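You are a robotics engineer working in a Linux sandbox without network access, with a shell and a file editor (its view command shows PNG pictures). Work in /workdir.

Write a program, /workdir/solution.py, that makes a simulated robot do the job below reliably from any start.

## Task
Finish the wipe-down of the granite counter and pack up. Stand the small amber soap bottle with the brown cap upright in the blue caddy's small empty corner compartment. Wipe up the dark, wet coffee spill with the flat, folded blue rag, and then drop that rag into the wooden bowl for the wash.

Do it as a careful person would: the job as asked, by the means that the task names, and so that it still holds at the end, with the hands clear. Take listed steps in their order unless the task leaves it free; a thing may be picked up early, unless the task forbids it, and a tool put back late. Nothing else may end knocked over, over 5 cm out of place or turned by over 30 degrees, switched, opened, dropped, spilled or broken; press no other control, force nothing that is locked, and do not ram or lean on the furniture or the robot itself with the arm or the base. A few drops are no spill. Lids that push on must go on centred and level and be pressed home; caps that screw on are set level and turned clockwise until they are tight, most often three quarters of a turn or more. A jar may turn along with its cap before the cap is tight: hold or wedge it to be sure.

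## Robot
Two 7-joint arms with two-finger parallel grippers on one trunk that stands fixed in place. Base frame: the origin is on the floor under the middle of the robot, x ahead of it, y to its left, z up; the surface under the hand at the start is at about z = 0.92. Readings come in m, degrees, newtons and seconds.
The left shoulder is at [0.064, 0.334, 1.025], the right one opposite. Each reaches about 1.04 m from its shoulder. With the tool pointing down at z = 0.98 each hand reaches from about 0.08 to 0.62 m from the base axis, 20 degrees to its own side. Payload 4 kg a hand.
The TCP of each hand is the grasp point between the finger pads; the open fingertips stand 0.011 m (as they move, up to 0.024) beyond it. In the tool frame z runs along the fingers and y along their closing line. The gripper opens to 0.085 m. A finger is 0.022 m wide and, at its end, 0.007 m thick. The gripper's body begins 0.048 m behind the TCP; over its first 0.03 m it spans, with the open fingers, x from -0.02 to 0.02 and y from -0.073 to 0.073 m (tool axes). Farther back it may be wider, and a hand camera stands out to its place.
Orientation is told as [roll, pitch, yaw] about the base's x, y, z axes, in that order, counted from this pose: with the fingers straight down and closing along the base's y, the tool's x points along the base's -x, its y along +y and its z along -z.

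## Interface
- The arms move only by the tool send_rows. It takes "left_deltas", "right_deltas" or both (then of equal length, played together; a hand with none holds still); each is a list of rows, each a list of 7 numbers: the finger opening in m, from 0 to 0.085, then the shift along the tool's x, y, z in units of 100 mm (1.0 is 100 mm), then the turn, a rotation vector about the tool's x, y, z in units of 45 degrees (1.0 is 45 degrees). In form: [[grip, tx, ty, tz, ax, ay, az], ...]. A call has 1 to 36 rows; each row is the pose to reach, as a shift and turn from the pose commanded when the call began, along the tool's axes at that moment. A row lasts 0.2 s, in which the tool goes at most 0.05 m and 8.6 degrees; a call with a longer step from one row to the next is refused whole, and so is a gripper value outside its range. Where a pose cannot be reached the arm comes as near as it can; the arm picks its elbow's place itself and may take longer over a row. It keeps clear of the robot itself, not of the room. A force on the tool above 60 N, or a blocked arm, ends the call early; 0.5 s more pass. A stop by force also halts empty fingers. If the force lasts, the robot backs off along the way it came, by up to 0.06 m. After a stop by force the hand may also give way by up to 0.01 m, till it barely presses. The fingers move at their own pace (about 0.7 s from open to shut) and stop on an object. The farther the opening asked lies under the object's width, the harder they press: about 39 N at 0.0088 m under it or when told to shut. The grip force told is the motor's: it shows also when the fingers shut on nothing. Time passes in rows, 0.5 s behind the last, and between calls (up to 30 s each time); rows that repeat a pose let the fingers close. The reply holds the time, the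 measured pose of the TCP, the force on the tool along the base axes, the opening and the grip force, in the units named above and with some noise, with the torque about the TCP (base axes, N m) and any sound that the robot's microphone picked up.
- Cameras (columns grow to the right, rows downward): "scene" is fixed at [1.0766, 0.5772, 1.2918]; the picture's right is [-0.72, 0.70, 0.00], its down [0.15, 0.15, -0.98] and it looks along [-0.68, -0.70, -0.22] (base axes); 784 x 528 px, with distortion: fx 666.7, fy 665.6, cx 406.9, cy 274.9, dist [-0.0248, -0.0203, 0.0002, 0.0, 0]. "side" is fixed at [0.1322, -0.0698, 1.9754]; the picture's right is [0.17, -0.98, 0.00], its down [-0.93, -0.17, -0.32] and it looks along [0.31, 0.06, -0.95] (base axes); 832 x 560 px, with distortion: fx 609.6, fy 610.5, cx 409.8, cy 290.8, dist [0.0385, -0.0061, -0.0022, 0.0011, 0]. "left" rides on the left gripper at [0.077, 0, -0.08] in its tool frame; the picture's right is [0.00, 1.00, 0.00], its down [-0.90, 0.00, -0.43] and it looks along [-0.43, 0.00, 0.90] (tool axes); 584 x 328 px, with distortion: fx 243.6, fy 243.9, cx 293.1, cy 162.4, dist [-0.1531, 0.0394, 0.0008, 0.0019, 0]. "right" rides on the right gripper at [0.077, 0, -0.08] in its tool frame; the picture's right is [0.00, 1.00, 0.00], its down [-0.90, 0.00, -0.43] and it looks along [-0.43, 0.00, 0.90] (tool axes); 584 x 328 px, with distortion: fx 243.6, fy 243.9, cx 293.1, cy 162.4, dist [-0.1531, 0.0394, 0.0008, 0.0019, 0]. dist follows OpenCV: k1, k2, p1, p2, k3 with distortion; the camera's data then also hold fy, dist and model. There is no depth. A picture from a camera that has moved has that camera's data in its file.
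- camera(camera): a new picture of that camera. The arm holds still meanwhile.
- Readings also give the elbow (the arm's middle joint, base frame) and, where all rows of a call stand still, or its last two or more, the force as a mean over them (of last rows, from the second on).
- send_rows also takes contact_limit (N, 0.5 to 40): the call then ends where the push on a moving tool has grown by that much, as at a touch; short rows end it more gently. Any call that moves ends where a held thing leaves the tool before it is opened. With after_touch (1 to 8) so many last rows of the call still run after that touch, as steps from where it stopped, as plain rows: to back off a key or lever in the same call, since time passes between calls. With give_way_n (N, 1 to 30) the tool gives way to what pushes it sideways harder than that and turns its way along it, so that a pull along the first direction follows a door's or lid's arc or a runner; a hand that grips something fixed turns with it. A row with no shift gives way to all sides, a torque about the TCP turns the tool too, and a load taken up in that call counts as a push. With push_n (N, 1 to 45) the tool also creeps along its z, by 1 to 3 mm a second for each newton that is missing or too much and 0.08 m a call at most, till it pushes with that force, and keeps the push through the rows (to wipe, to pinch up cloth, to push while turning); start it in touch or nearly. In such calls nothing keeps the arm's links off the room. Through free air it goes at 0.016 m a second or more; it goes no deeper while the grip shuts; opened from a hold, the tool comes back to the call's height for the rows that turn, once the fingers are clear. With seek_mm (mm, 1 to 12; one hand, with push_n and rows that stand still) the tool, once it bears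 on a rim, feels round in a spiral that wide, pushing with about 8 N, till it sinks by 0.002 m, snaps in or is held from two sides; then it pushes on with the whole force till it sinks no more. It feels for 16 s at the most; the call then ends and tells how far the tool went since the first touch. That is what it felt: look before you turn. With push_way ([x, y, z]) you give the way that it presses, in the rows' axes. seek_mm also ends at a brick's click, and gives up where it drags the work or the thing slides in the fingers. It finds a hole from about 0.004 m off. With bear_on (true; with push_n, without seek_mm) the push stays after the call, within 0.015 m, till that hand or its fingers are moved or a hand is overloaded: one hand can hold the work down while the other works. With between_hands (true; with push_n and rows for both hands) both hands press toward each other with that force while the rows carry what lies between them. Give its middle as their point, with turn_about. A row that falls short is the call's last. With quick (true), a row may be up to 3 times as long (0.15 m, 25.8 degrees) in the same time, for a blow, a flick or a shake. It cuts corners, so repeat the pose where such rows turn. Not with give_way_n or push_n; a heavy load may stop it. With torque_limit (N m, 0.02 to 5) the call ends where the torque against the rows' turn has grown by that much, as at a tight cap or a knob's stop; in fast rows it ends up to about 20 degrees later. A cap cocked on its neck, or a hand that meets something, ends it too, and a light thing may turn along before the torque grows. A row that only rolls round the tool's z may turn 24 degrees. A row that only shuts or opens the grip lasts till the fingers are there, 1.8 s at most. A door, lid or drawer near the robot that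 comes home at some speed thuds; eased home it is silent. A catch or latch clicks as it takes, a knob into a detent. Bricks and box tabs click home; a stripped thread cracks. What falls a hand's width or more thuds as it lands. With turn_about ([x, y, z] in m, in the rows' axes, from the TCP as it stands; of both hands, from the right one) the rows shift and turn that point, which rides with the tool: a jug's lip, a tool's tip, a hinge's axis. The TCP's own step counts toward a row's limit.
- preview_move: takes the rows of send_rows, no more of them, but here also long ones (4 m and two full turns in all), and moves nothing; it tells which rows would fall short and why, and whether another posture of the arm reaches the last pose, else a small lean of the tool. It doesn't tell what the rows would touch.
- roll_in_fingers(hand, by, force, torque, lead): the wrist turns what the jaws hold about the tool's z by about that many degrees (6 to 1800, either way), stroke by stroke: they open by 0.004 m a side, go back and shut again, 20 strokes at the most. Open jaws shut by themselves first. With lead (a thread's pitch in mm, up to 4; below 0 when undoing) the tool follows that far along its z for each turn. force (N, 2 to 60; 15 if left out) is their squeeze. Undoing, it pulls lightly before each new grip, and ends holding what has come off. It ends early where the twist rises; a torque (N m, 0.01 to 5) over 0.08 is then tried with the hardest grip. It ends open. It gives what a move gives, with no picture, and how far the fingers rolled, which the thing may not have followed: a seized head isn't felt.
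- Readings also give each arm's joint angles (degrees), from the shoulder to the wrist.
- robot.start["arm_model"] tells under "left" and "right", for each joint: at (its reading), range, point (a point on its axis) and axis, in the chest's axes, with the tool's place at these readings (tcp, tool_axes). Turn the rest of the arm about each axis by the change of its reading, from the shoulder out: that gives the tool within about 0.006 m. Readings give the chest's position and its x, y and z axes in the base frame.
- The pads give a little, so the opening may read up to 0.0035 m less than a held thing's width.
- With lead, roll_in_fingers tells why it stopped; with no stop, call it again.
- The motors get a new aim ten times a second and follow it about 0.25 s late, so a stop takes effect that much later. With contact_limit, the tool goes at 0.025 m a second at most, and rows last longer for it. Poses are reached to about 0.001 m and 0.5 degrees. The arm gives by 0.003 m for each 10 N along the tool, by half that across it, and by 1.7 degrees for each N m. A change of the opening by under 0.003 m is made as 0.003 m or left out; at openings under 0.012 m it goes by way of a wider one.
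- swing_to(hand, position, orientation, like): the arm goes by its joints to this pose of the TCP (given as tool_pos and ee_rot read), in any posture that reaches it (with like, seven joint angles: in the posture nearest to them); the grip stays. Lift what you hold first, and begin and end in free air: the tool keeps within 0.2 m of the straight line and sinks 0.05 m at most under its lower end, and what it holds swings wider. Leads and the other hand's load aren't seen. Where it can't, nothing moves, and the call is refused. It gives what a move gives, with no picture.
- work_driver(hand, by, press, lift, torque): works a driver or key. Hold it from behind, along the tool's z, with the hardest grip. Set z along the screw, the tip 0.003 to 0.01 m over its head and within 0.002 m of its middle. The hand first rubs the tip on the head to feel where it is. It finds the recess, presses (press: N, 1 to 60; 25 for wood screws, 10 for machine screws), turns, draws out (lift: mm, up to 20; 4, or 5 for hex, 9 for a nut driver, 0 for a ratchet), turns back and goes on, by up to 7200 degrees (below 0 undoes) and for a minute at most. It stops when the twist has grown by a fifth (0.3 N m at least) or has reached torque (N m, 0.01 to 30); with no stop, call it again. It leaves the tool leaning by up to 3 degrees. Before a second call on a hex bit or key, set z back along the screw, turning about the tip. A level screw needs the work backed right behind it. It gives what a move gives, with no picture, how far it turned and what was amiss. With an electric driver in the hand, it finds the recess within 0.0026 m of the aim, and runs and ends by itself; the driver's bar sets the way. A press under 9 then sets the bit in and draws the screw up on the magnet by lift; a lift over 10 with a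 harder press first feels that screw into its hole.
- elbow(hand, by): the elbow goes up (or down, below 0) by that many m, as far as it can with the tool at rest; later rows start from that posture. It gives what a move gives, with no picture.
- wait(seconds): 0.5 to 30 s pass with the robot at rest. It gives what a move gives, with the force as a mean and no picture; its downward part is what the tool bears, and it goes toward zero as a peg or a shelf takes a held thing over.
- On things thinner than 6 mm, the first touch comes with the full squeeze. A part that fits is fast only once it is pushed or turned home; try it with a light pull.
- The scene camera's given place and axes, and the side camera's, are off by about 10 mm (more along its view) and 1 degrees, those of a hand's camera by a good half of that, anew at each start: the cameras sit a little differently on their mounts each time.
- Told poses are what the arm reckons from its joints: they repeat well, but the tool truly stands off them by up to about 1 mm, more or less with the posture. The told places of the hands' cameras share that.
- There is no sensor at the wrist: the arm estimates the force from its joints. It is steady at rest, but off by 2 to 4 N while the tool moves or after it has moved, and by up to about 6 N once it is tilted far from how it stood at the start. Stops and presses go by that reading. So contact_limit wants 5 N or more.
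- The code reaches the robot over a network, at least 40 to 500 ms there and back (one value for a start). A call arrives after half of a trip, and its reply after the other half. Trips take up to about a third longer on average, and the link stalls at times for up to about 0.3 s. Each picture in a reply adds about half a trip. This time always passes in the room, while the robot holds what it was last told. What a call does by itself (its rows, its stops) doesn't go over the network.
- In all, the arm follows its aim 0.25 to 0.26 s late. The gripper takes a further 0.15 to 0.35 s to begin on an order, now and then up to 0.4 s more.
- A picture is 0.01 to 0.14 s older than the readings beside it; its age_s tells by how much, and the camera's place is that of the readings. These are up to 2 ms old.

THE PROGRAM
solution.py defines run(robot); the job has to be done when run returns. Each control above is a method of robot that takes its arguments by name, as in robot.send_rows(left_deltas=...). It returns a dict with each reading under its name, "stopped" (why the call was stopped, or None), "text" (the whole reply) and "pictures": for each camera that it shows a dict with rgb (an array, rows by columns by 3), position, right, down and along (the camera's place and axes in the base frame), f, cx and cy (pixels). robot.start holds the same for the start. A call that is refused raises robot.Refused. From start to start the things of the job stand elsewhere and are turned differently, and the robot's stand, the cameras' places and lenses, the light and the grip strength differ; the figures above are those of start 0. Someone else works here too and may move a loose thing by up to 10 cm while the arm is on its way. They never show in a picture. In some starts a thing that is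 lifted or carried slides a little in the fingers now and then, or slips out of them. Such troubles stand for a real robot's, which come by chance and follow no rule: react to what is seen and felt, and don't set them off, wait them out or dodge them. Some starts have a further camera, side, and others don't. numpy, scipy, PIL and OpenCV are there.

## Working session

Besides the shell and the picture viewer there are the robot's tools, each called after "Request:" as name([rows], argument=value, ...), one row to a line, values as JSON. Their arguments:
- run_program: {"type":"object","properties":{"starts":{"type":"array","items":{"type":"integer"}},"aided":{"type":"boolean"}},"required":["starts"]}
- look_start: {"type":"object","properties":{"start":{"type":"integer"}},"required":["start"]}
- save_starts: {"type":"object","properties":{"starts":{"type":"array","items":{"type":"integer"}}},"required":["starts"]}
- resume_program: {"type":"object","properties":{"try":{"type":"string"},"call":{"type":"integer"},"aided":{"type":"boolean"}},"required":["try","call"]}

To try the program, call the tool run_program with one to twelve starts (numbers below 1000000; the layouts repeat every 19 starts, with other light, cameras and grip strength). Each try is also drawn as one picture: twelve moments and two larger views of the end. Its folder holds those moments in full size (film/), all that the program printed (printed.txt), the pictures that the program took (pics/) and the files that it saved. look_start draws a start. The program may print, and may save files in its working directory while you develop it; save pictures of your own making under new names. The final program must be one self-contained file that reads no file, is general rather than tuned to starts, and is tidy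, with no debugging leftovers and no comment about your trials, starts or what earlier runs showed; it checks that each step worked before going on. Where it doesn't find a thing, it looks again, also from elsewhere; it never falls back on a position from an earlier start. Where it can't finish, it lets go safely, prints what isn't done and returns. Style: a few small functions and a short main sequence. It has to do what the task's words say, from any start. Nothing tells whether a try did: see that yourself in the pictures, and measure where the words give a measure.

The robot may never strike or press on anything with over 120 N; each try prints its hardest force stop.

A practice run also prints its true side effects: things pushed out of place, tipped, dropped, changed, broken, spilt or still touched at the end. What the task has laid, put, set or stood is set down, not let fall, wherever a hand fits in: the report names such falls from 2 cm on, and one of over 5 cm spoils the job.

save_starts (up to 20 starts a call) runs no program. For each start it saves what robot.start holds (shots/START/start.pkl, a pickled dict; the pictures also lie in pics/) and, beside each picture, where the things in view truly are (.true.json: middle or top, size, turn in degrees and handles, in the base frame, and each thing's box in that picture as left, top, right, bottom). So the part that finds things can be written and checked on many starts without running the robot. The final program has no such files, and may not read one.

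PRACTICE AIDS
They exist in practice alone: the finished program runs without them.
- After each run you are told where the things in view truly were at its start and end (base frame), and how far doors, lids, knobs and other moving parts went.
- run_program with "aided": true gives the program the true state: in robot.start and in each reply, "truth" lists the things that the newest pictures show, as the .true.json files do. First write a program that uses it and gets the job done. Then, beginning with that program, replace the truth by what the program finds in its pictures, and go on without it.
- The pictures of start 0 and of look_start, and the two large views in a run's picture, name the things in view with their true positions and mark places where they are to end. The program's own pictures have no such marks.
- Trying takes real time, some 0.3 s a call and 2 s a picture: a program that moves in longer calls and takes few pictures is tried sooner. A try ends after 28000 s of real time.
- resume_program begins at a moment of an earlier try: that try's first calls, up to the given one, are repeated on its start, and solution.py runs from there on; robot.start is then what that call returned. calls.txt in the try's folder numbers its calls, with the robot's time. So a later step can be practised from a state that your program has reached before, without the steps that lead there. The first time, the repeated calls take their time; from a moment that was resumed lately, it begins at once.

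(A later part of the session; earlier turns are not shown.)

View /workdir/out/z.png

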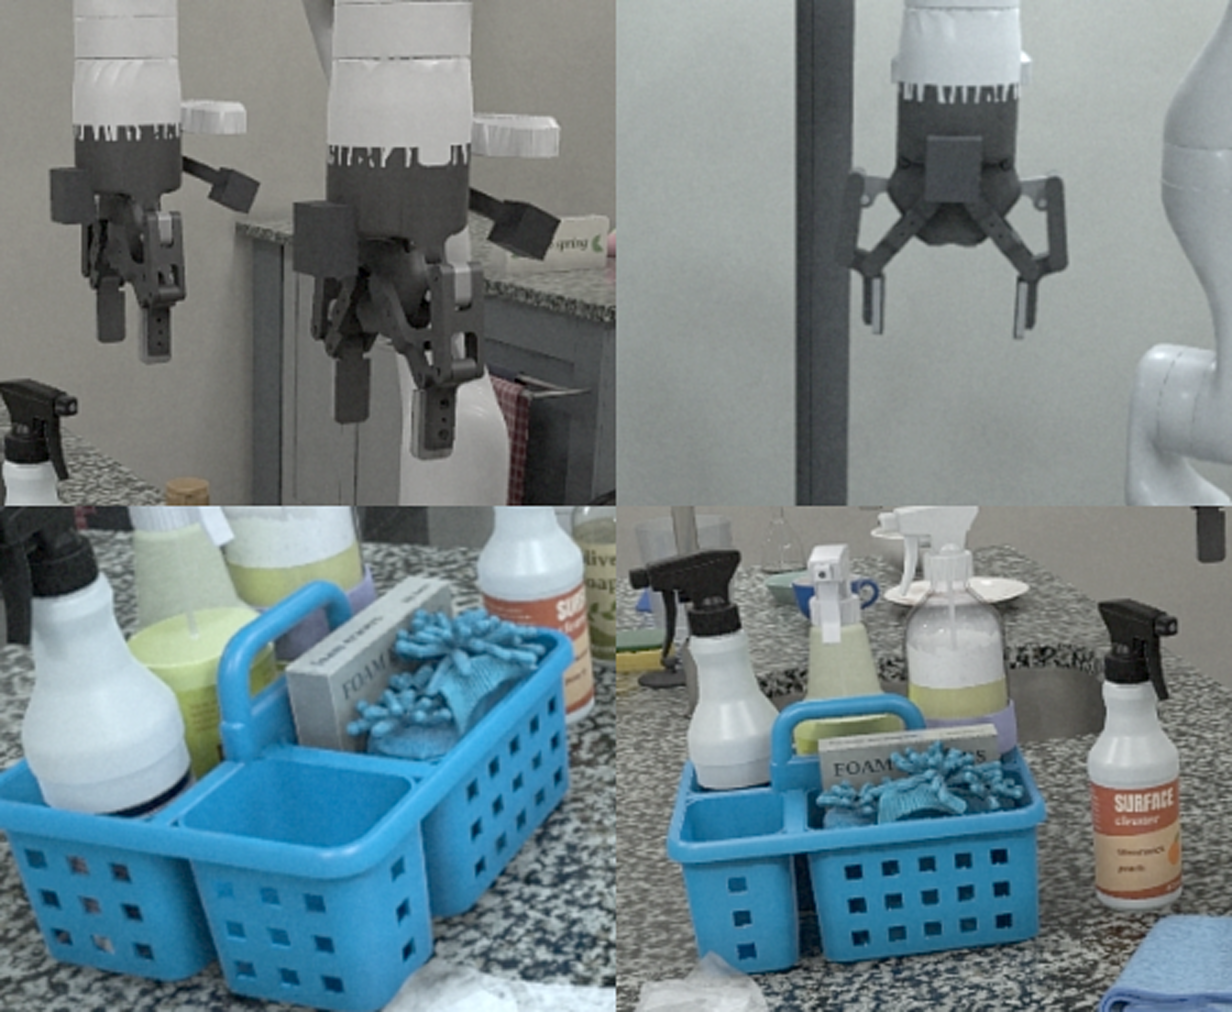

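```bash
cd /workdir; cat > tools/base.py <<'E'
import pickle
import numpy as np, cv2
from scipy.spatial.transform import Rotation as Rot
DOWN=np.diag([-1.,1.,-1.])
def orient(az,tilt,roll=0):
    return Rot.from_euler('ZYZ',[az,-tilt,roll],degrees=True).as_matrix()@DOWN
def rpy(R): return Rot.from_matrix(R@DOWN).as_euler('xyz',degrees=True).tolist()
class H:
    def __init__(s,robot):
        s.r=robot; s.last=robot.start; s.grip={'left':.085,'right':.085}; s.pics=[]
    def pose(s,h):
        return np.array(s.last[h+'_tool_pos']),Rot.from_euler('xyz',s.last[h+'_ee_rot'],degrees=True).as_matrix()@DOWN
    def show(s,h,tag=''):
        l=s.last; print(tag,'t',l['time_s'],l[h+'_tool_pos'],l[h+'_ee_rot'],'F',l[h+'_force'],'T',l[h+'_torque'],'op',l[h+'_opening'],l[h+'_grasp_force'],'q',l[h+'_joint angles'],'el',l[h+'_elbow'],l['stopped'],list(l.get('pictures',{})))
    def rows(s,h,p,R,step=.04,hold=0):
        p0,R0=s.pose(h)
        if R is None: R=R0
        d=R0.T@(np.array(p)-p0); w=Rot.from_matrix(R0.T@R).as_rotvec(degrees=True)
        n=int(max(1,np.ceil(np.linalg.norm(d)/step),np.ceil(np.linalg.norm(w)/7)))
        return [[s.grip[h],*(d*min(k/n,1)*10),*(w*min(k/n,1)/45)] for k in range(1,n+1+hold)]
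    def move(s,h,p,R=None,step=.04,hold=0,tag='move',**kw):
        s.last=s.r.send_rows(**{h+'_deltas':[[float(v) for v in r] for r in s.rows(h,p,R,step,hold)][:36]},**kw); s.show(h,tag); return s.last
    def fingers(s,h,g,n=1,**kw):
        s.grip[h]=g; s.last=s.r.send_rows(**{h+'_deltas':[[g,0,0,0,0,0,0]]*n},**kw); s.show(h,'grip'); return s.last
    def swing(s,h,p,R,like=None):
        kw={} if like is None else {'like':[float(v) for v in like]}
        try: s.last=s.r.swing_to(hand=h,position=[float(v) for v in p],orientation=rpy(R),**kw); s.show(h,'swing')
        except s.r.Refused as e: print('REFUSED',e)
    def pic(s,c):
        r=s.r.camera(camera=c); s.pics.append((c,r['pictures'][c])); return r
    def truth(s,r,*names):
        for t in r.get('truth',{}).get('things',[]) if isinstance(r.get('truth'),dict) else r.get('truth',[]):
            if any(n in t['name'] for n in names): print('   TRUTH',{k:v for k,v in t.items() if k!='box'})
E
cat > tools/e1.py <<'E'
def run(robot):
    h=H(robot)
    print(type(robot.start.get('truth')), str(robot.start.get('truth'))[:300])
    h.move('left',[.40,.15,1.33],orient(0,10)); print(h.last['text'])
    h.move('right',[.40,-.25,1.33],orient(0,10))
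    r=h.pic('left'); print(r['text'], r.keys()); h.pic('right')
    h.swing('left',[.55,.1,1.25],orient(-30,45,180))
    h.pic('left'); h.pic('scene')
    h.move('left',[.70,-.1,1.25],orient(-40,60,180)); h.pic('left')
    h.move('left',[.75,-.19,1.17],orient(-40,70,180)); h.pic('left'); h.pic('scene'); r=h.pic('side')
    h.truth(r,'')
    print(robot.preview_move(left_deltas=[[.085,0,0,3,0,0,0]])['text'])
E
cat tools/base.py tools/e1.py > solution.py
```

```text
(no output)
```

Request:
run_program(starts=[1], aided=true)

```text
start 1: the program ran to its end; ended at 18 s after 14 calls; force stops 0; side effects: none; picture: runs/002_start1/film.png
truly, at the start (base frame, m): soap bottle middle [0.399, -0.175, 0.99], turned 84.0 degrees; small caddy well top [0.766, -0.213, 0.924], turned 174.0 degrees; microfibre rag middle [0.502, -0.034, 0.929], its own corners [[0.495, 0.03, 0.942], [0.564, 0.004, 0.935], [0.566, 0.004, 0.931], [0.493, 0.028, 0.938]], 20% lying open; wooden bowl middle [0.566, 0.304, 0.946], turned 94.0 degrees; flip lid middle [0.399, -0.175, 1.067], turned to -0.0 degrees (shut 0.0, open 150.0); cap middle [0.399, -0.175, 1.055], turned 84.0 degrees; surface spray nozzle middle [0.473, -0.161, 1.131], turned to -0.0 degrees (shut -90.0, open 0.0); surface spray trigger middle [0.478, -0.173, 1.103], turned to -0.0 degrees (shut 0.0, open 17.0); surface spray head middle [0.488, -0.193, 1.039], turned -66.0 degrees; surface spray bottle middle [0.49, -0.198, 1.011], turned -66.0 degrees; refill spray head middle [0.599, -0.297, 1.121], turned -176.0 degrees; refill spray trigger middle [0.621, -0.295, 1.167], turned to -0.0 degrees (shut 0.0, open 17.0); refill spray bottle middle [0.594, -0.297, 1.094], turned -176.0 degrees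; refill spray nozzle middle [0.634, -0.294, 1.195], turned to -0.0 degrees (shut -90.0, open 0.0); box flap middle [0.644, -0.228, 1.056], turned to -0.0 degrees (shut 0.0, open 170.0); baking soda can middle [0.6, -0.299, 0.973], turned 170.0 degrees
truly, at the end (base frame, m): soap bottle middle [0.399, -0.175, 0.99], turned 84.0 degrees; small caddy well top [0.766, -0.213, 0.924], turned 174.0 degrees; microfibre rag middle [0.502, -0.034, 0.929], its own corners [[0.495, 0.03, 0.942], [0.564, 0.004, 0.935], [0.566, 0.004, 0.931], [0.493, 0.028, 0.938]], 20% lying open; wooden bowl middle [0.566, 0.304, 0.946], turned 94.0 degrees; degreaser spray nozzle middle [0.684, -0.275, 1.166], turned to -90.0 degrees (shut -90.0, open 0.0); degreaser spray trigger middle [0.681, -0.287, 1.139], turned to -0.0 degrees (shut 0.0, open 17.0); window spray head middle [0.76, -0.318, 1.061], turned -176.0 degrees; window spray trigger middle [0.789, -0.316, 1.137], turned to -0.0 degrees (shut 0.0, open 17.0); window spray nozzle middle [0.804, -0.315, 1.166], turned to -0.0 degrees (shut -90.0, open 0.0); degreaser spray head middle [0.676, -0.308, 1.058], turned -104.0 degrees; refill spray nozzle middle [0.634, -0.294, 1.195], turned to -0.0 degrees (shut -90.0, open 0.0); box flap middle [0.644, -0.228, 1.056], turned to -0.0 degrees (shut 0.0, open 170.0); refill spray trigger middle [0.621, -0.295, 1.167], turned to -0.0 degrees (shut 0.0, open 17.0); refill spray head middle [0.599, -0.297, 1.121], turned -176.0 degrees; window spray bottle middle [0.752, -0.318, 1.032], turned -176.0 degrees; degreaser spray bottle middle [0.675, -0.313, 1.031], turned -104.0 degrees
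truly, parts that move: flip lid turns from 0 (shut) to 150 (open) degrees: -0 at the start, -0 to -0 on the way, -0 at the end; surface spray nozzle turns from -90 (shut) to 0 (open) degrees: -0 at the start, -0 to -0 on the way, -0 at the end; surface spray trigger turns from 0 (shut) to 17 (open) degrees: -0 at the start, -0 to -0 on the way, -0 at the end; refill spray trigger turns from 0 (shut) to 17 (open) degrees: -0 at the start, -0 to -0 on the way, -0 at the end; refill spray nozzle turns from -90 (shut) to 0 (open) degrees: -0 at the start, -0 to -0 on the way, -0 at the end; box flap turns from 0 (shut) to 170 (open) degrees: -0 at the start, -0 to -0 on the way, -0 at the end; degreaser spray nozzle turns from -90 (shut) to 0 (open) degrees: -90 at the start, -90 to -90 on the way, -90 at the end; degreaser spray trigger turns from 0 (shut) to 17 (open) degrees: -0 at the start, -0 to -0 on the way, -0 at the end
handles': [[0.684, -0.274, 1.166]], 'moves': 'turns', 'axis': [0.24, 0.97, 0.0], 'pivot': [0.684, -0.275, 1.166], 'now': -90.0, 'shut_open': [-90.0, 0.0]}
   TRUTH {'name': 'degreaser spray trigger', 'centre': [0.681, -0.287, 1.139], 'handles': [[0.682, -0.284, 1.132]], 'moves': 'turns', 'axis': [-0.97, 0.24, 0.0], 'pivot': [0.68, -0.29, 1.162], 'now': -0.0, 'shut_open': [0.0, 17.0]}
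   TRUTH {'name': 'window spray head', 'centre': [0.76, -0.318, 1.061], 'size': [0.063, 0.034, 0.243], 'yaw': -176.0, 'tilt': 4, 'foot_top_z': [0.937, 1.184]}
   TRUTH {'name': 'window spray trigger', 'centre': [0.789, -0.316, 1.137], 'handles': [[0.792, -0.315, 1.129]], 'moves': 'turns', 'axis': [-0.07, 1.0, 0.0], 'pivot': [0.787, -0.316, 1.163], 'now': -0.0, 'shut_open': [0.0, 17.0]}
   TRUTH {'name': 'window spray nozzle', 'centre': [0.804, -0.315, 1.166], 'handles': [[0.805, -0.314, 1.166]], 'moves': 'turns', 'axis': [1.0, 0.07, -0.06], 'pivot': [0.804, -0.315, 1.166], 'now': -0.0, 'shut_open': [-90.0, 0.0]}
   TRUTH {'name': 'degreaser spray head', 'centre': [0.676, -0.308, 1.058], 'size': [0.056, 0.034, 0.24], 'yaw': -104.0, 'tilt': 0, 'foot_top_z': [0.938, 1.178]}
   TRUTH {'name': 'refill spray nozzle', 'centre': [0.634, -0.294, 1.195], 'handles': [[0.635, -0.294, 1.195]], 'moves': 'turns', 'axis': [1.0, 0.07, 0.0], 'pivot': [0.634, -0.294, 1.195], 'now': -0.0, 'shut_open': [-90.0, 0.0]}
   TRUTH {'name': 'box flap', 'centre': [0.644, -0.228, 1.056], 'handles': [[0.645, -0.216, 1.056]], 'moves': 'turns', 'axis': [0.99, -0.1, 0.0], 'pivot': [0.642, -0.241, 1.056], 'now': -0.0, 'shut_open': [0.0, 170.0]}
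   TRUTH {'name': 'refill spray trigger', 'centre': [0.621, -0.295, 1.167], 'handles': [[0.625, -0.295, 1.159]], 'moves': 'turns', 'axis': [-0.07, 1.0, 0.0], 'pivot': [0.619, -0.295, 1.19], 'now': -0.0, 'shut_open': [0.0, 17.0]}
   TRUTH {'name': 'refill spray head', 'centre': [0.599, -0.297, 1.121], 'size': [0.058, 0.034, 0.17], 'yaw': -176.0, 'tilt': 0, 'foot_top_z': [1.036, 1.207]}
   TRUTH {'name': 'window spray bottle', 'centre': [0.752, -0.318, 1.032], 'size': [0.07, 0.066, 0.214], 'yaw': -176.0, 'tilt': 4, 'foot_top_z': [0.924, 1.141]}
   TRUTH {'name': 'degreaser spray bottle', 'centre': [0.675, -0.313, 1.031], 'size': [0.069, 0.076, 0.214], 'yaw': -104.0, 'tilt': 0, 'foot_top_z': [0.924, 1.138]}
left hand would fall short: row 1 (row 1: joint 4 at its end (1 is at the shoulder); short by 0.157 m and 0.0 degrees; no clear posture reaches the last pose from here)
```

```bash
cd /workdir; ls -R runs/002_start1 | head -70; grep -v TRUTH runs/002_start1/printed.txt | cut -c1-330; cat runs/002_start1/calls.txt | cut -c1-150
```

```text
runs/002_start1:
calls.txt
film
film.png
pics
printed.txt
solution.py

runs/002_start1/film:
00_0s.png
01_0s.png
02_13s.png
03_13s.png
04_13s.png
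05_13s.png
06_13s.png
07_17s.png
08_17s.png
09_17s.png
10_18s.png
11_18s.png

runs/002_start1/pics:
000_left.json
000_left.png
000_right.json
000_right.png
000_scene.json
000_scene.png
000_side.json
000_side.png
003_left.json
003_left.png
004_right.json
004_right.png
007_left.json
007_left.png
008_scene.json
008_scene.png
010_left.json
010_left.png
012_left.json
012_left.png
013_scene.json
013_scene.png
014_side.json
014_side.png
<class 'list'> [{'name': 'soap bottle', 'centre': [0.399, -0.175, 0.99], 'size': [0.052, 0.051, 0.141], 'yaw': 84.0, 'tilt': 0, 'foot_top_z': [0.92, 1.061]}, {'name': 'small caddy well', 'top': [0.766, -0.213, 0.924], 'size': [0.054, 0.082], 'yaw': 174.0}, {'name': 'microfibre rag', 'centre': [0.502, -0.034, 0.929
move t 2.6 [0.396, 0.1485, 1.317] [0.0, -9.8, 0.0] F [-0.2, 1.0, 0.0] T [-0.07, -0.03, -0.12] op 0.0852 0.1 q [45.2, 11.1, 20.0, 43.4, 0.6, 117.4, 154.4] el [0.1232, 0.2751, 1.4372] None []
time_s: 2.6
left_tool_pos: [0.396, 0.1485, 1.317]
left_ee_rot: [0.0, -9.8, 0.0]
left_force: [-0.2, 1.0, 0.0]
left_torque: [-0.07, -0.03, -0.12]
left_opening: 0.0852
left_grasp_force: 0.1
left_joint angles: [45.2, 11.1, 20.0, 43.4, 0.6, 117.4, 154.4]
left_elbow: [0.1232, 0.2751, 1.4372]
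left hand out of reach, approached as far as the arm can: row 5 (row 5: joint 6 at its end (1 is at the shoulder); short by 0.013 m and 0.0 degrees)
right_tool_pos: [0.3105, -0.213, 1.2052]
right_ee_rot: [0.0, 0.0, -0.1]
right_force: [-0.5, -1.0, -0.8]
right_torque: [0.11, -0.12, 0.02]
right_opening: 0.0852
right_grasp_force: 0.1
right_joint angles: [79.5, -8.0, 45.6, 82.4, 5.9, 103.2, 147.0]
right_elbow: [0.057, -0.3851, 1.442]
left joints allow a turn about the tool's z of: [20.0, -330.0]
chest position: [0.0002, 0.0002, 1.0249]
chest axes: [[1.0, 0.0, 0.0], [0.0, 1.0, 0.0], [0.0, 0.0, 1.0]]
move t 4.2 [0.4001, -0.2497, 1.3281] [0.1, -10.3, 0.2] F [-1.9, 0.0, 1.6] T [0.21, -0.2, -0.17] op 0.0852 0.0 q [61.6, 7.6, 61.8, 48.4, -7.7, 117.4, 175.4] el [0.0969, -0.2799, 1.4411] None []
taken dict_keys(['stopped', 'text', 'taken', 'truth', 'pictures'])
swing t 12.7 [0.5502, 0.0999, 1.2502] [-0.2, 45.0, 149.7] F [0.0, 1.7, 0.3] T [0.02, -0.13, -0.14] op 0.0852 0.0 q [37.5, 1.0, 16.3, 84.7, -8.4, 50.0, 11.7] el [0.071, 0.3288, 1.4449] None []
move t 15.2 [0.7009, -0.0993, 1.25] [0.3, 59.8, 140.4] F [0.5, 3.0, 0.4] T [0.07, 0.0, -0.25] op 0.0852 0.2 q [34.6, 27.0, 7.5, 61.9, -22.4, 33.5, 21.9] el [0.221, 0.225, 1.3991] None []
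move t 17.0 [0.7497, -0.1897, 1.1705] [0.2, 70.1, 140.2] F [1.5, 2.9, 0.2] T [0.13, -0.13, -0.51] op 0.0852 0.1 q [34.1, 39.6, -2.6, 64.0, -25.9, 7.2, 28.6] el [0.2851, 0.1839, 1.349] None []
left hand would fall short: row 1 (row 1: joint 4 at its end (1 is at the shoulder); short by 0.157 m and 0.0 degrees; no clear posture reaches the last pose from here)
1 2.6 s send_rows
2 4.2 s send_rows
3 4.3 s camera
4 4.5 s camera
5 12.7 s swing_to
6 12.8 s camera
7 13.0 s camera
8 15.2 s send_rows
9 15.3 s camera
10 17.0 s send_rows
11 17.1 s camera
12 17.4 s camera
13 17.6 s camera
14 17.8 s preview_move
```

```bash
cd /workdir; cat > tools/grid.py <<'E'
import sys,cv2,numpy as np
out,n,w=sys.argv[1],int(sys.argv[2]),int(sys.argv[3])
ims=[]
for f in sys.argv[4:]:
    im=cv2.imread(f); im=cv2.resize(im,(w,int(im.shape[0]*w/im.shape[1])),interpolation=cv2.INTER_AREA)
    cv2.putText(im,'/'.join(f.split('/')[1::2])[-28:],(4,14),0,.45,(0,255,255),1); ims.append(im)
rows=[]
for i in range(0,len(ims),n):
    r=ims[i:i+n]; h=max(a.shape[0] for a in r)
    r=[np.pad(a,((0,h-a.shape[0]),(0,0),(0,0))) for a in r]+[np.zeros((h,w,3),np.uint8)]*(n-len(r))
    rows.append(np.hstack(r))
cv2.imwrite(out,np.vstack(rows))
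E
P=runs/002_start1/pics; python3 tools/grid.py out/g.png 2 640 $P/003_left.png $P/004_right.png $P/007_left.png $P/010_left.png $P/012_left.png $P/013_scene.png
```

```text
(no output)
```

View /workdir/out/g.png

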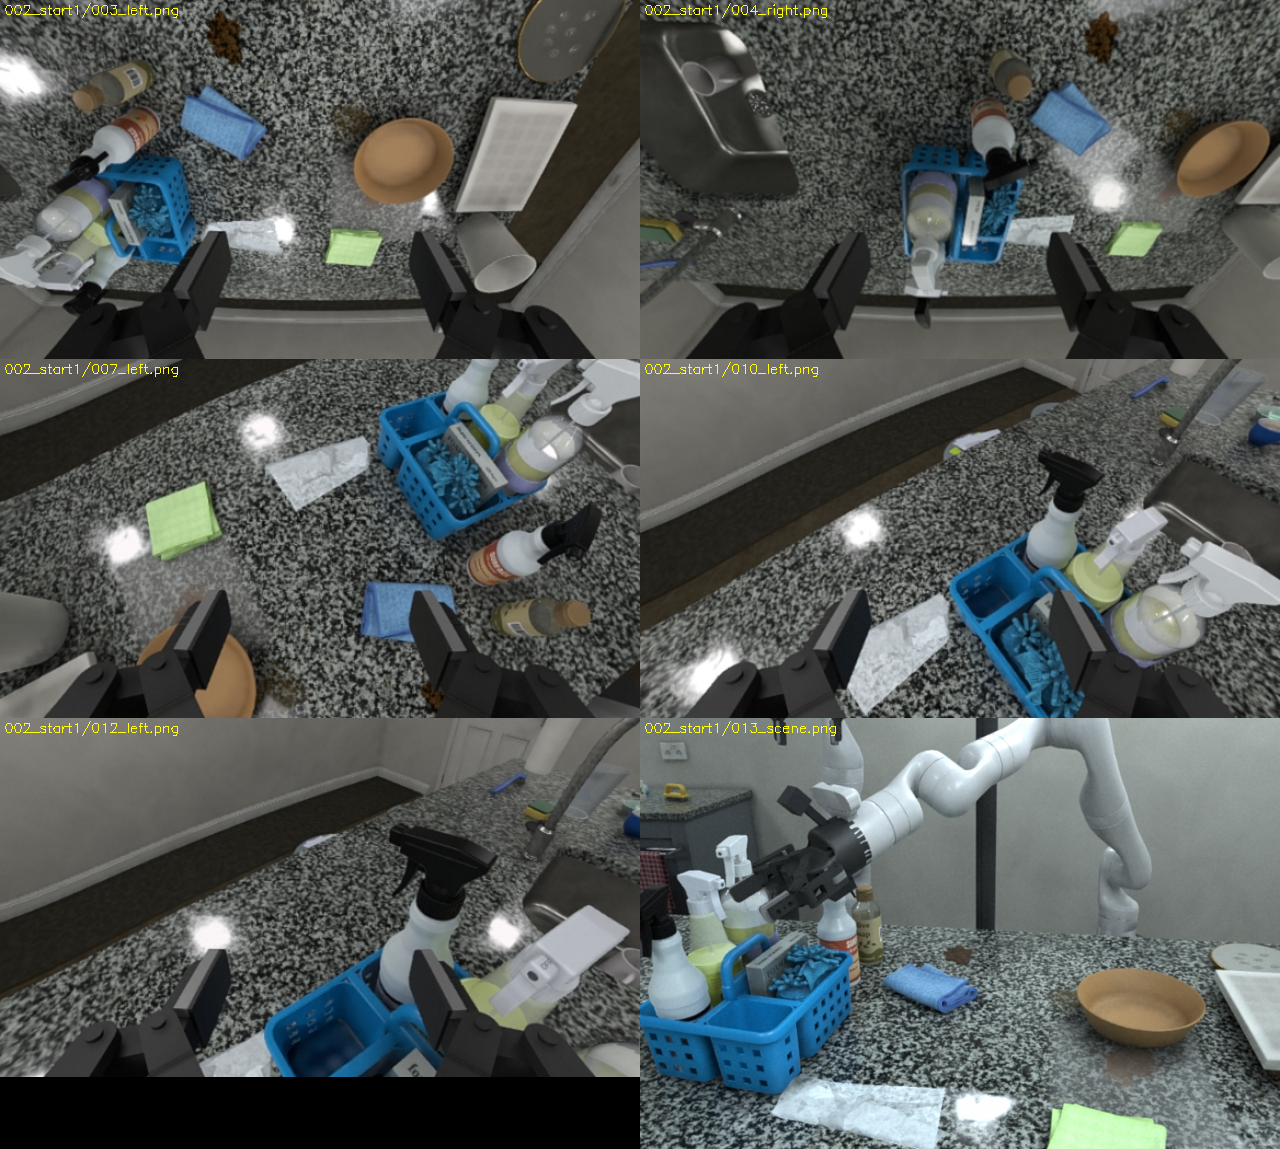

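```bash
cd /workdir; grep -h -A22 '"flip lid"' runs/002_start1/printed.txt | head -0; grep -h "flip\|'cap'" runs/002_start1/printed.txt | cut -c1-400 | tail -3; python3 - <<'E'
import pickle
for s in range(19):
    d=pickle.load(open(f'shots/{s}/start.pkl','rb')); print(s,d['left_joint angles'],d['right_joint angles'])
E
cat > tools/e2.py <<'E'
def run(robot):
    h=H(robot)
    T={t['name']:t for t in robot.start['truth']}
    b=np.array(T['soap bottle']['centre']); w=np.array(T['small caddy well']['top'])
    h.move('right',[.30,-.4,1.3])
    R=orient(-30,65,180); z=R[:,2]
    cap=np.array([b[0],b[1],1.053])
    h.swing('left',cap-z*.08+[0,0,.08],R)
    h.move('left',cap-z*.08); h.pic('left')
    h.fingers('left',.06)
    h.move('left',cap,step=.02); h.pic('left')
    h.fingers('left',.0); h.fingers('left',0,3)
    h.move('left',cap+[0,0,.125],step=.02,hold=3); h.truth(h.pic('left'),'soap','cap','flip'); h.pic('scene')
    R2=orient(-45,65,180)
    h.move('left',[w[0],w[1],1.178],R2,step=.02,hold=3); h.truth(h.pic('left'),'soap','cap'); h.pic('scene')
    h.move('left',[w[0],w[1],1.045],R2,step=.01,contact_limit=8); h.truth(h.pic('left'),'soap','cap'); h.pic('scene')
    h.fingers('left',.055)
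    p,R=h.pose('left')
    h.move('left',p-R[:,2]*.08,step=.02); h.truth(h.pic('left'),'soap','cap','flip')
    h.move('left',[.6,0,1.2])
    # rag
    R=orient(53-180+90,0,180)
    h.swing('left',[.502,-.034,1.1],R); h.fingers('left',.06); h.pic('left')
    h.move('left',[.502,-.034,.965])
    h.move('left',[.502,-.034,.92],step=.005,contact_limit=8); h.pic('left')
    h.fingers('left',0,5,push_n=8); h.pic('scene')
    h.move('left',[.502,-.034,1.05],hold=3); h.truth(h.pic('scene'),'rag'); h.pic('left')
    h.move('left',[.35,-.02,1.05]); h.pic('left')
    h.move('left',[.35,-.02,.92],step=.01,contact_limit=6); h.pic('scene')
    p,R=h.pose('left')
    for k,(dx,dy) in enumerate([(.03,0),(-.03,0),(0,.03),(0,-.03)]):
        p,R=h.pose('left')
        h.move('left',[.35+dx,-.02+dy,p[2]],step=.01,push_n=8)
    h.move('left',[.5,.2,1.15]); h.truth(h.pic('side'),'rag','spill','coffee'); h.pic('scene')
E
cat tools/base.py tools/e2.py > solution.py
```

```text
0 [40.9, 18.8, -2.3, 48.5, 0.7, 112.9, 137.2] [-59.5, 26.6, -106.2, 84.5, 26.1, 102.0, 137.3]
1 [30.4, 6.2, -4.6, 78.5, 0.5, 95.4, 145.0] [79.6, -8.0, 45.6, 82.3, 5.9, 103.2, 147.0]
2 [31.3, 3.2, 1.1, 68.6, 0.0, 108.2, 149.7] [35.0, 9.3, -2.7, 74.8, 0.4, 95.9, 142.5]
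3 [39.7, -0.9, 11.5, 77.8, 0.2, 103.0, 151.8] [35.7, 7.8, -0.2, 76.6, 0.1, 95.6, 144.2]
4 [36.6, 10.8, -2.2, 73.1, 0.4, 96.2, 141.3] [-30.7, 13.3, -62.5, 77.2, 11.9, 96.4, 150.2]
5 [17.6, 4.7, -17.0, 80.4, 1.4, 95.1, 145.6] [39.9, -1.2, 11.8, 78.0, 0.2, 103.2, 152.0]
6 [10.2, 5.2, -25.4, 80.2, 2.2, 95.1, 144.9] [35.7, 7.9, -0.3, 76.6, 0.0, 95.5, 144.1]
7 [3.7, 11.2, -22.7, 73.4, 4.4, 96.2, 154.4] [28.8, 3.3, -3.0, 75.6, 0.2, 101.1, 148.3]
8 [29.8, 4.9, -3.4, 72.8, 0.3, 102.0, 146.7] [26.7, -1.9, -0.4, 82.3, 0.0, 99.5, 152.7]
9 [21.8, 10.1, -19.2, 74.7, 3.3, 95.9, 139.6] [-17.1, 12.4, -47.6, 75.0, 9.2, 96.3, 151.2]
10 [30.1, 26.7, -11.8, 50.8, 5.5, 102.9, 140.7] [102.6, -13.5, 75.0, 82.9, 13.3, 100.4, 154.3]
11 [16.8, 6.9, -20.5, 78.3, 2.5, 95.3, 143.1] [29.0, -1.3, 1.3, 81.2, 0.0, 100.1, 152.2]
12 [12.4, 4.0, -21.4, 81.3, 1.5, 95.0, 146.4] [25.5, 4.9, -7.8, 72.2, 0.7, 102.9, 146.8]
13 [29.7, 27.0, -11.8, 45.4, 5.6, 108.0, 141.5] [98.9, -12.5, 72.8, 75.9, 12.5, 107.4, 157.2]
14 [40.3, 6.9, 6.0, 77.7, -0.7, 95.4, 145.6] [89.0, -8.6, 52.6, 76.0, 7.3, 108.9, 146.0]
15 [46.1, 17.3, 7.4, 52.4, -2.4, 110.3, 140.1] [98.9, -24.6, 58.6, 86.3, 22.3, 106.2, 143.7]
16 [-20.3, 13.7, -53.0, 74.9, 11.0, 96.6, 149.4] [31.9, 6.4, -2.1, 69.9, 0.3, 103.8, 145.9]
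17 [30.0, 4.9, -3.7, 80.0, 0.3, 95.0, 146.3] [30.6, 1.4, 1.7, 71.4, 0.0, 107.1, 151.0]
18 [22.2, 7.0, -14.0, 69.3, 1.7, 104.0, 144.4] [32.3, 6.0, -2.3, 78.8, 0.2, 95.3, 145.4]
```

Request:
run_program(starts=[6], aided=true)

```text
start 6: the program ran to its end; ended at 68 s after 44 calls; force stops 0; side effects: green spray tipped; green spray was pushed out of place; blue rag is still touched; picture: runs/003_start6/film.png
truly, at the start (base frame, m): soap bottle middle [0.629, -0.016, 0.99], turned 59.0 degrees; small caddy well top [0.766, -0.213, 0.924], turned 174.0 degrees; microfibre rag middle [0.502, -0.034, 0.929], its own corners [[0.495, 0.03, 0.942], [0.564, 0.004, 0.935], [0.566, 0.004, 0.931], [0.493, 0.028, 0.938]], 20% lying open; wooden bowl middle [0.526, 0.298, 0.946], turned -23.0 degrees; surface spray nozzle middle [0.473, -0.161, 1.131], turned to -0.0 degrees (shut -90.0, open 0.0); surface spray trigger middle [0.478, -0.173, 1.103], turned to -0.0 degrees (shut 0.0, open 17.0); surface spray head middle [0.488, -0.193, 1.039], turned -66.0 degrees; surface spray bottle middle [0.49, -0.198, 1.011], turned -66.0 degrees; flip lid middle [0.629, -0.016, 1.067], turned to -0.0 degrees (shut 0.0, open 150.0); refill spray head middle [0.599, -0.297, 1.121], turned -176.0 degrees; cap middle [0.629, -0.016, 1.055], turned 59.0 degrees; refill spray bottle middle [0.594, -0.297, 1.094], turned -176.0 degrees; refill spray trigger middle [0.621, -0.295, 1.167], turned to -0.0 degrees (shut 0.0, open 17.0); box flap middle [0.644, -0.228, 1.056], turned to -0.0 degrees (shut 0.0, open 170.0); refill spray nozzle middle [0.634, -0.294, 1.195], turned to -0.0 degrees (shut -90.0, open 0.0); dusting mitt middle [0.646, -0.187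, 0.971]
truly, at the end (base frame, m): soap bottle middle [0.766, -0.212, 0.994], turned 43.0 degrees; microfibre rag middle [0.498, 0.199, 1.111], its own corners [[0.479, 0.249, 1.114], [0.538, 0.219, 1.091], [0.537, 0.214, 1.089], [0.476, 0.247, 1.113]], 10% lying open; wooden bowl middle [0.526, 0.298, 0.946], turned -23.0 degrees; surface spray nozzle middle [0.545, -0.048, 0.99], turned to -0.1 degrees (shut -90.0, open 0.0); refill spray head middle [0.599, -0.297, 1.121], turned -176.0 degrees; surface spray trigger middle [0.545, -0.077, 0.978], turned to -0.0 degrees (shut 0.0, open 17.0); surface spray head middle [0.542, -0.142, 0.957], turned -10.0 degrees; refill spray trigger middle [0.621, -0.295, 1.167], turned to -0.0 degrees (shut 0.0, open 17.0); refill spray nozzle middle [0.634, -0.294, 1.195], turned to -0.0 degrees (shut -90.0, open 0.0); refill spray bottle middle [0.594, -0.297, 1.094], turned -176.0 degrees; top island drawer middle [0.447, 0.35, 0.795], slid to 0.0 (shut 0.0, open 0.475); degreaser spray head middle [0.676, -0.308, 1.058], turned -104.0 degrees; decor riser middle [0.565, 0.535, 0.94], turned 180.0 degrees; degreaser spray nozzle middle [0.684, -0.275, 1.166], turned to -90.0 degrees (shut -90.0, open 0.0); degreaser spray trigger middle [0.681, -0.287, 1.139], turned to -0.0 degrees (shut 0.0, open 17.0); microfibre rag middle [0.847, 0.231, 0.927], its own corners [[0.779, 0.2, 0.933], [0.788, 0.174, 0.929], [0.781, 0.174, 0.923], [0.783, 0.188, 0.935]], 26% lying open
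truly, parts that move: surface spray nozzle turns from -90 (shut) to 0 (open) degrees: -0 at the start, -0.1 to -0 on the way, -0.1 at the end; surface spray trigger turns from 0 (shut) to 17 (open) degrees: -0 at the start, -0 to -0 on the way, -0 at the end; flip lid turns from 0 (shut) to 150 (open) degrees: -0 at the start, -0 to 0.1 on the way, -0 at the end; refill spray trigger turns from 0 (shut) to 17 (open) degrees: -0 at the start, -0 to -0 on the way, -0 at the end; box flap turns from 0 (shut) to 170 (open) degrees: -0 at the start, -0 to -0 on the way, -0 at the end; refill spray nozzle turns from -90 (shut) to 0 (open) degrees: -0 at the start, -0 to -0 on the way, -0 at the end; degreaser spray nozzle turns from -90 (shut) to 0 (open) degrees: -90 at the start, -90 to -90 on the way, -90 at the end; degreaser spray trigger turns from 0 (shut) to 17 (open) degrees: -0 at the start, -0 to -0 on the way, -0 at the end
.4, 89.4, -0.3] el [0.256, 0.163, 1.3569] None []
   TRUTH {'name': 'microfibre rag', 'centre': [0.501, -0.033, 1.01], 'corners': [[0.512, -0.093, 0.986], [0.549, -0.015, 0.998], [0.485, 0.017, 1.01], [0.446, -0.039, 0.989]], 'top_z': 1.048, 'own_corners': [[0.485, 0.017, 1.01], [0.54, -0.012, 0.991], [0.54, -0.016, 0.989], [0.48, 0.015, 1.013]], 'lies_open': 0.1}
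move t 52.9 [0.3488, -0.02, 1.0499] [-0.1, 0.1, 143.0] F [0.0, -1.4, 1.5] T [0.34, -0.12, 0.06] op 0.0152 18.5 q [52.3, 20.1, 2.8, 81.1, -0.9, 78.8, -12.4] el [0.1529, 0.219, 1.4201] None []
move t 57.9 [0.3509, -0.0213, 0.9562] [0.1, 0.1, 143.0] F [-0.4, 0.2, 4.5] T [0.12, -0.08, 0.0] op 0.0155 18.4 q [51.6, 24.5, 2.0, 92.3, -1.0, 63.0, -12.3] el [0.1731, 0.1959, 1.4078] stopped in row 11 (left hand): the force on the tool changed by as much as was asked; the commanded pose now lies on the row's line, as far along as the tool got []
move t 59.2 [0.379, -0.0197, 0.9547] [0.2, 0.1, 143.0] F [-4.2, -0.4, 7.3] T [0.05, -0.36, 0.02] op 0.0155 18.9 q [48.8, 26.7, 2.2, 89.0, -1.4, 64.2, -9.2] el [0.189, 0.1909, 1.401] None []
move t 60.9 [0.3229, -0.0196, 0.9546] [0.0, 0.5, 143.1] F [2.5, -0.5, 6.6] T [0.18, -0.12, -0.06] op 0.0155 19.1 q [53.8, 22.1, 1.2, 96.4, -0.4, 61.0, -15.6] el [0.158, 0.2052, 1.414] None []
move t 62.5 [0.3473, 0.0084, 0.9545] [0.3, 0.3, 142.9] F [-2.7, -3.4, 7.9] T [0.24, -0.33, -0.03] op 0.0155 18.5 q [49.1, 21.4, 1.7, 97.5, -1.0, 60.7, -10.0] el [0.1648, 0.217, 1.4159] None []
move t 64.3 [0.3518, -0.0471, 0.9543] [-0.1, 0.1, 143.1] F [-0.5, 1.9, 7.5] T [0.18, -0.11, -0.03] op 0.0155 18.4 q [52.9, 27.2, 1.1, 88.3, -0.4, 64.4, -14.8] el [0.1799, 0.1798, 1.3991] None []
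move t 67.4 [0.4997, 0.1989, 1.1457] [0.1, 0.1, 143.0] F [-1.2, -1.2, 1.5] T [0.16, -0.31, -0.03] op 0.0152 18.4 q [21.0, 20.2, 7.6, 63.3, -2.8, 96.6, 22.8] el [0.1989, 0.283, 1.4188] None []
   TRUTH {'name': 'microfibre rag', 'centre': [0.498, 0.199, 1.111], 'corners': [[0.51, 0.138, 1.089], [0.546, 0.215, 1.097], [0.479, 0.249, 1.114], [0.443, 0.193, 1.089]], 'top_z': 1.149, 'own_corners': [[0.479, 0.249, 1.114], [0.538, 0.219, 1.091], [0.537, 0.214, 1.089], [0.476, 0.247, 1.113]], 'lies_open': 0.1}
   TRUTH {'name': 'microfibre rag', 'centre': [0.847, 0.231, 0.927], 'corners': [[0.894, 0.16, 0.933], [0.914, 0.283, 0.933], [0.806, 0.306, 0.922], [0.781, 0.174, 0.923]], 'top_z': 0.943, 'own_corners': [[0.779, 0.2, 0.933], [0.788, 0.174, 0.929], [0.781, 0.174, 0.923], [0.783, 0.188, 0.935]], 'lies_open': 0.26}
```

```bash
cd /workdir; sed -e 's/ q \[[^]]*\] el \[[^]]*\]//' runs/003_start6/printed.txt | head -36 | cut -c1-230; P=runs/003_start6/pics; ls $P/*.png | tail -n +5 | tr '\n' ' '; python3 tools/grid.py out/g.png 4 440 $(ls $P/*.png | tail -n +5)
```

```text
move t 2.8 [0.3086, -0.3568, 1.2782] [0.1, -0.1, 0.1] F [-0.3, 0.2, -0.1] T [-0.07, -0.01, 0.02] op 0.0853 0.0 None []
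swing t 9.4 [0.566, 0.0202, 1.167] [-0.6, 64.8, 149.5] F [-0.6, -2.9, 4.2] T [0.46, 0.27, 0.17] op 0.0853 0.0 None []
move t 10.8 [0.5665, 0.0195, 1.0866] [-0.2, 65.2, 149.9] F [0.0, -2.2, 4.2] T [0.34, 0.27, 0.04] op 0.0853 0.0 None []
grip t 12.2 [0.5666, 0.0196, 1.0869] [-0.2, 65.2, 149.9] F [-0.1, -2.3, 4.3] T [0.35, 0.25, 0.05] op 0.0605 0.1 None []
move t 13.6 [0.6285, -0.0161, 1.0524] [-0.2, 65.1, 149.8] F [-0.9, -1.8, 3.8] T [0.33, 0.22, 0.11] op 0.0605 0.0 None []
grip t 15.4 [0.6283, -0.0165, 1.0537] [-0.1, 65.3, 149.9] F [-0.4, -1.8, 7.0] T [0.29, 0.25, 0.05] op 0.0301 21.0 None []
grip t 16.6 [0.6283, -0.0165, 1.0537] [-0.1, 65.3, 149.9] F [-0.3, -1.9, 6.9] T [0.29, 0.25, 0.06] op 0.0301 20.9 None []
move t 19.1 [0.6296, -0.0156, 1.1772] [-0.3, 65.2, 149.8] F [-1.3, -1.9, 1.0] T [0.3, 0.07, 0.06] op 0.0301 21.5 None []
   TRUTH {'name': 'soap bottle', 'centre': [0.63, -0.015, 1.114], 'size': [0.052, 0.051, 0.141], 'yaw': 60.0, 'tilt': 0, 'foot_top_z': [1.043, 1.184]}
   TRUTH {'name': 'cap', 'centre': [0.63, -0.015, 1.179], 'size': [0.03, 0.03, 0.018], 'yaw': 60.0, 'tilt': 0, 'foot_top_z': [1.17, 1.187]}
   TRUTH {'name': 'flip lid', 'centre': [0.63, -0.015, 1.191], 'handles': [[0.645, -0.023, 1.191]], 'moves': 'turns', 'axis': [-0.5, -0.87, 0.0], 'pivot': [0.617, -0.007, 1.188], 'now': 0.0, 'shut_open': [0.0, 150.0]}
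move t 22.9 [0.7661, -0.2134, 1.1768] [0.2, 64.7, 135.1] F [-1.5, -2.8, 1.8] T [0.47, 0.08, 0.25] op 0.0301 20.8 None []
   TRUTH {'name': 'soap bottle', 'centre': [0.766, -0.212, 1.113], 'size': [0.052, 0.051, 0.141], 'yaw': 45.0, 'tilt': 1, 'foot_top_z': [1.043, 1.184]}
   TRUTH {'name': 'cap', 'centre': [0.767, -0.212, 1.178], 'size': [0.03, 0.03, 0.018], 'yaw': 45.0, 'tilt': 1, 'foot_top_z': [1.169, 1.187]}
move t 29.1 [0.7661, -0.2132, 1.0604] [0.0, 65.3, 134.8] F [0.0, -1.9, 3.9] T [0.45, 0.21, 0.03] op 0.0301 20.4 stopped in row 14 (left hand): the force on the tool changed by as much as was asked; the commanded pose now lies on t
   TRUTH {'name': 'soap bottle', 'centre': [0.766, -0.212, 0.995], 'size': [0.052, 0.051, 0.141], 'yaw': 43.0, 'tilt': 0, 'foot_top_z': [0.924, 1.065]}
   TRUTH {'name': 'cap', 'centre': [0.766, -0.212, 1.059], 'size': [0.03, 0.03, 0.018], 'yaw': 43.0, 'tilt': 0, 'foot_top_z': [1.05, 1.068]}
grip t 30.8 [0.766, -0.2132, 1.0605] [-0.1, 65.3, 134.8] F [-0.2, -1.9, 3.9] T [0.46, 0.24, 0.03] op 0.0552 0.1 None []
move t 32.4 [0.7149, -0.1615, 1.0941] [-0.1, 65.1, 134.8] F [-1.6, -2.2, 2.5] T [0.31, -0.03, 0.17] op 0.0552 0.0 None []
   TRUTH {'name': 'soap bottle', 'centre': [0.766, -0.212, 0.994], 'size': [0.052, 0.051, 0.141], 'yaw': 43.0, 'tilt': 0, 'foot_top_z': [0.924, 1.065]}
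   TRUTH {'name': 'flip lid', 'centre': [0.766, -0.212, 1.071], 'handles': [[0.778, -0.224, 1.071]], 'moves': 'turns', 'axis': [-0.73, -0.68, 0.0], 'pivot': [0.756, -0.2, 1.068], 'now': -0.0, 'shut_open': [0.0, 150.0]}
   TRUTH {'name': 'cap', 'centre': [0.766, -0.212, 1.059], 'size': [0.03, 0.03, 0.018], 'yaw': 43.0, 'tilt': 0, 'foot_top_z': [1.05, 1.068]}
move t 34.2 [0.5992, 0.0001, 1.2001] [-0.2, 65.2, 134.8] F [-1.2, -0.7, 3.7] T [0.4, 0.13, -0.06] op 0.0552 0.1 None []
swing t 41.9 [0.502, -0.0338, 1.0998] [0.1, 0.2, 143.1] F [-0.7, -1.8, 1.1] T [0.25, -0.17, -0.04] op 0.0555 0.0 None []
grip t 43.0 [0.5021, -0.034, 1.1001] [0.1, 0.0, 143.1] F [-0.9, -1.3, 0.1] T [0.18, -0.28, -0.09] op 0.0608 0.0 None []
move t 44.5 [0.502, -0.0339, 0.9652] [0.1, -0.1, 143.1] F [-0.3, -2.0, 0.6] T [0.38, -0.1, 0.1] op 0.0608 0.0 None []
move t 46.4 [0.5026, -0.0341, 0.949] [0.1, 0.2, 143.1] F [-0.4, -0.3, 2.5] T [0.09, -0.2, -0.04] op 0.0605 0.7 stopped in row 7 (left hand): the force on the tool changed by as much as was asked; the commanded pose now lies on the
grip t 49.3 [0.5027, -0.0349, 0.9534] [0.1, 0.6, 143.0] F [0.5, -1.0, 7.7] T [0.14, -0.18, 0.0] op 0.0161 19.4 None []
move t 51.2 [0.5022, -0.0335, 1.0449] [0.1, 0.1, 143.0] F [-0.3, -1.4, 0.8] T [0.24, -0.26, -0.03] op 0.0152 18.5 None []
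   TRUTH {'name': 'microfibre rag', 'centre': [0.501, -0.033, 1.01], 'corners': [[0.512, -0.093, 0.986], [0.549, -0.015, 0.998], [0.485, 0.017, 1.01], [0.446, -0.039, 0.989]], 'top_z': 1.048, 'own_corners': [[0.485, 0.017, 1.01], 
move t 52.9 [0.3488, -0.02, 1.0499] [-0.1, 0.1, 143.0] F [0.0, -1.4, 1.5] T [0.34, -0.12, 0.06] op 0.0152 18.5 None []
move t 57.9 [0.3509, -0.0213, 0.9562] [0.1, 0.1, 143.0] F [-0.4, 0.2, 4.5] T [0.12, -0.08, 0.0] op 0.0155 18.4 stopped in row 11 (left hand): the force on the tool changed by as much as was asked; the commanded pose now lies on th
move t 59.2 [0.379, -0.0197, 0.9547] [0.2, 0.1, 143.0] F [-4.2, -0.4, 7.3] T [0.05, -0.36, 0.02] op 0.0155 18.9 None []
move t 60.9 [0.3229, -0.0196, 0.9546] [0.0, 0.5, 143.1] F [2.5, -0.5, 6.6] T [0.18, -0.12, -0.06] op 0.0155 19.1 None []
move t 62.5 [0.3473, 0.0084, 0.9545] [0.3, 0.3, 142.9] F [-2.7, -3.4, 7.9] T [0.24, -0.33, -0.03] op 0.0155 18.5 None []
move t 64.3 [0.3518, -0.0471, 0.9543] [-0.1, 0.1, 143.1] F [-0.5, 1.9, 7.5] T [0.18, -0.11, -0.03] op 0.0155 18.4 None []
runs/003_start6/pics/005_left.png runs/003_start6/pics/008_left.png runs/003_start6/pics/013_left.png runs/003_start6/pics/014_scene.png runs/003_start6/pics/016_left.png runs/003_start6/pics/017_scene.png runs/003_start6/pics/020_left.png runs/003_start6/pics/021_scene.png runs/003_start6/pics/024_left.png runs/003_start6/pics/029_left.png runs/003_start6/pics/032_left.png runs/003_start6/pics/035_scene.png runs/003_start6/pics/037_scene.png runs/003_start6/pics/038_left.png runs/003_start6/pics/040_left.png runs/003_start6/pics/043_scene.png runs/003_start6/pics/050_side.png runs/003_start6/pics/051_scene.png 
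```

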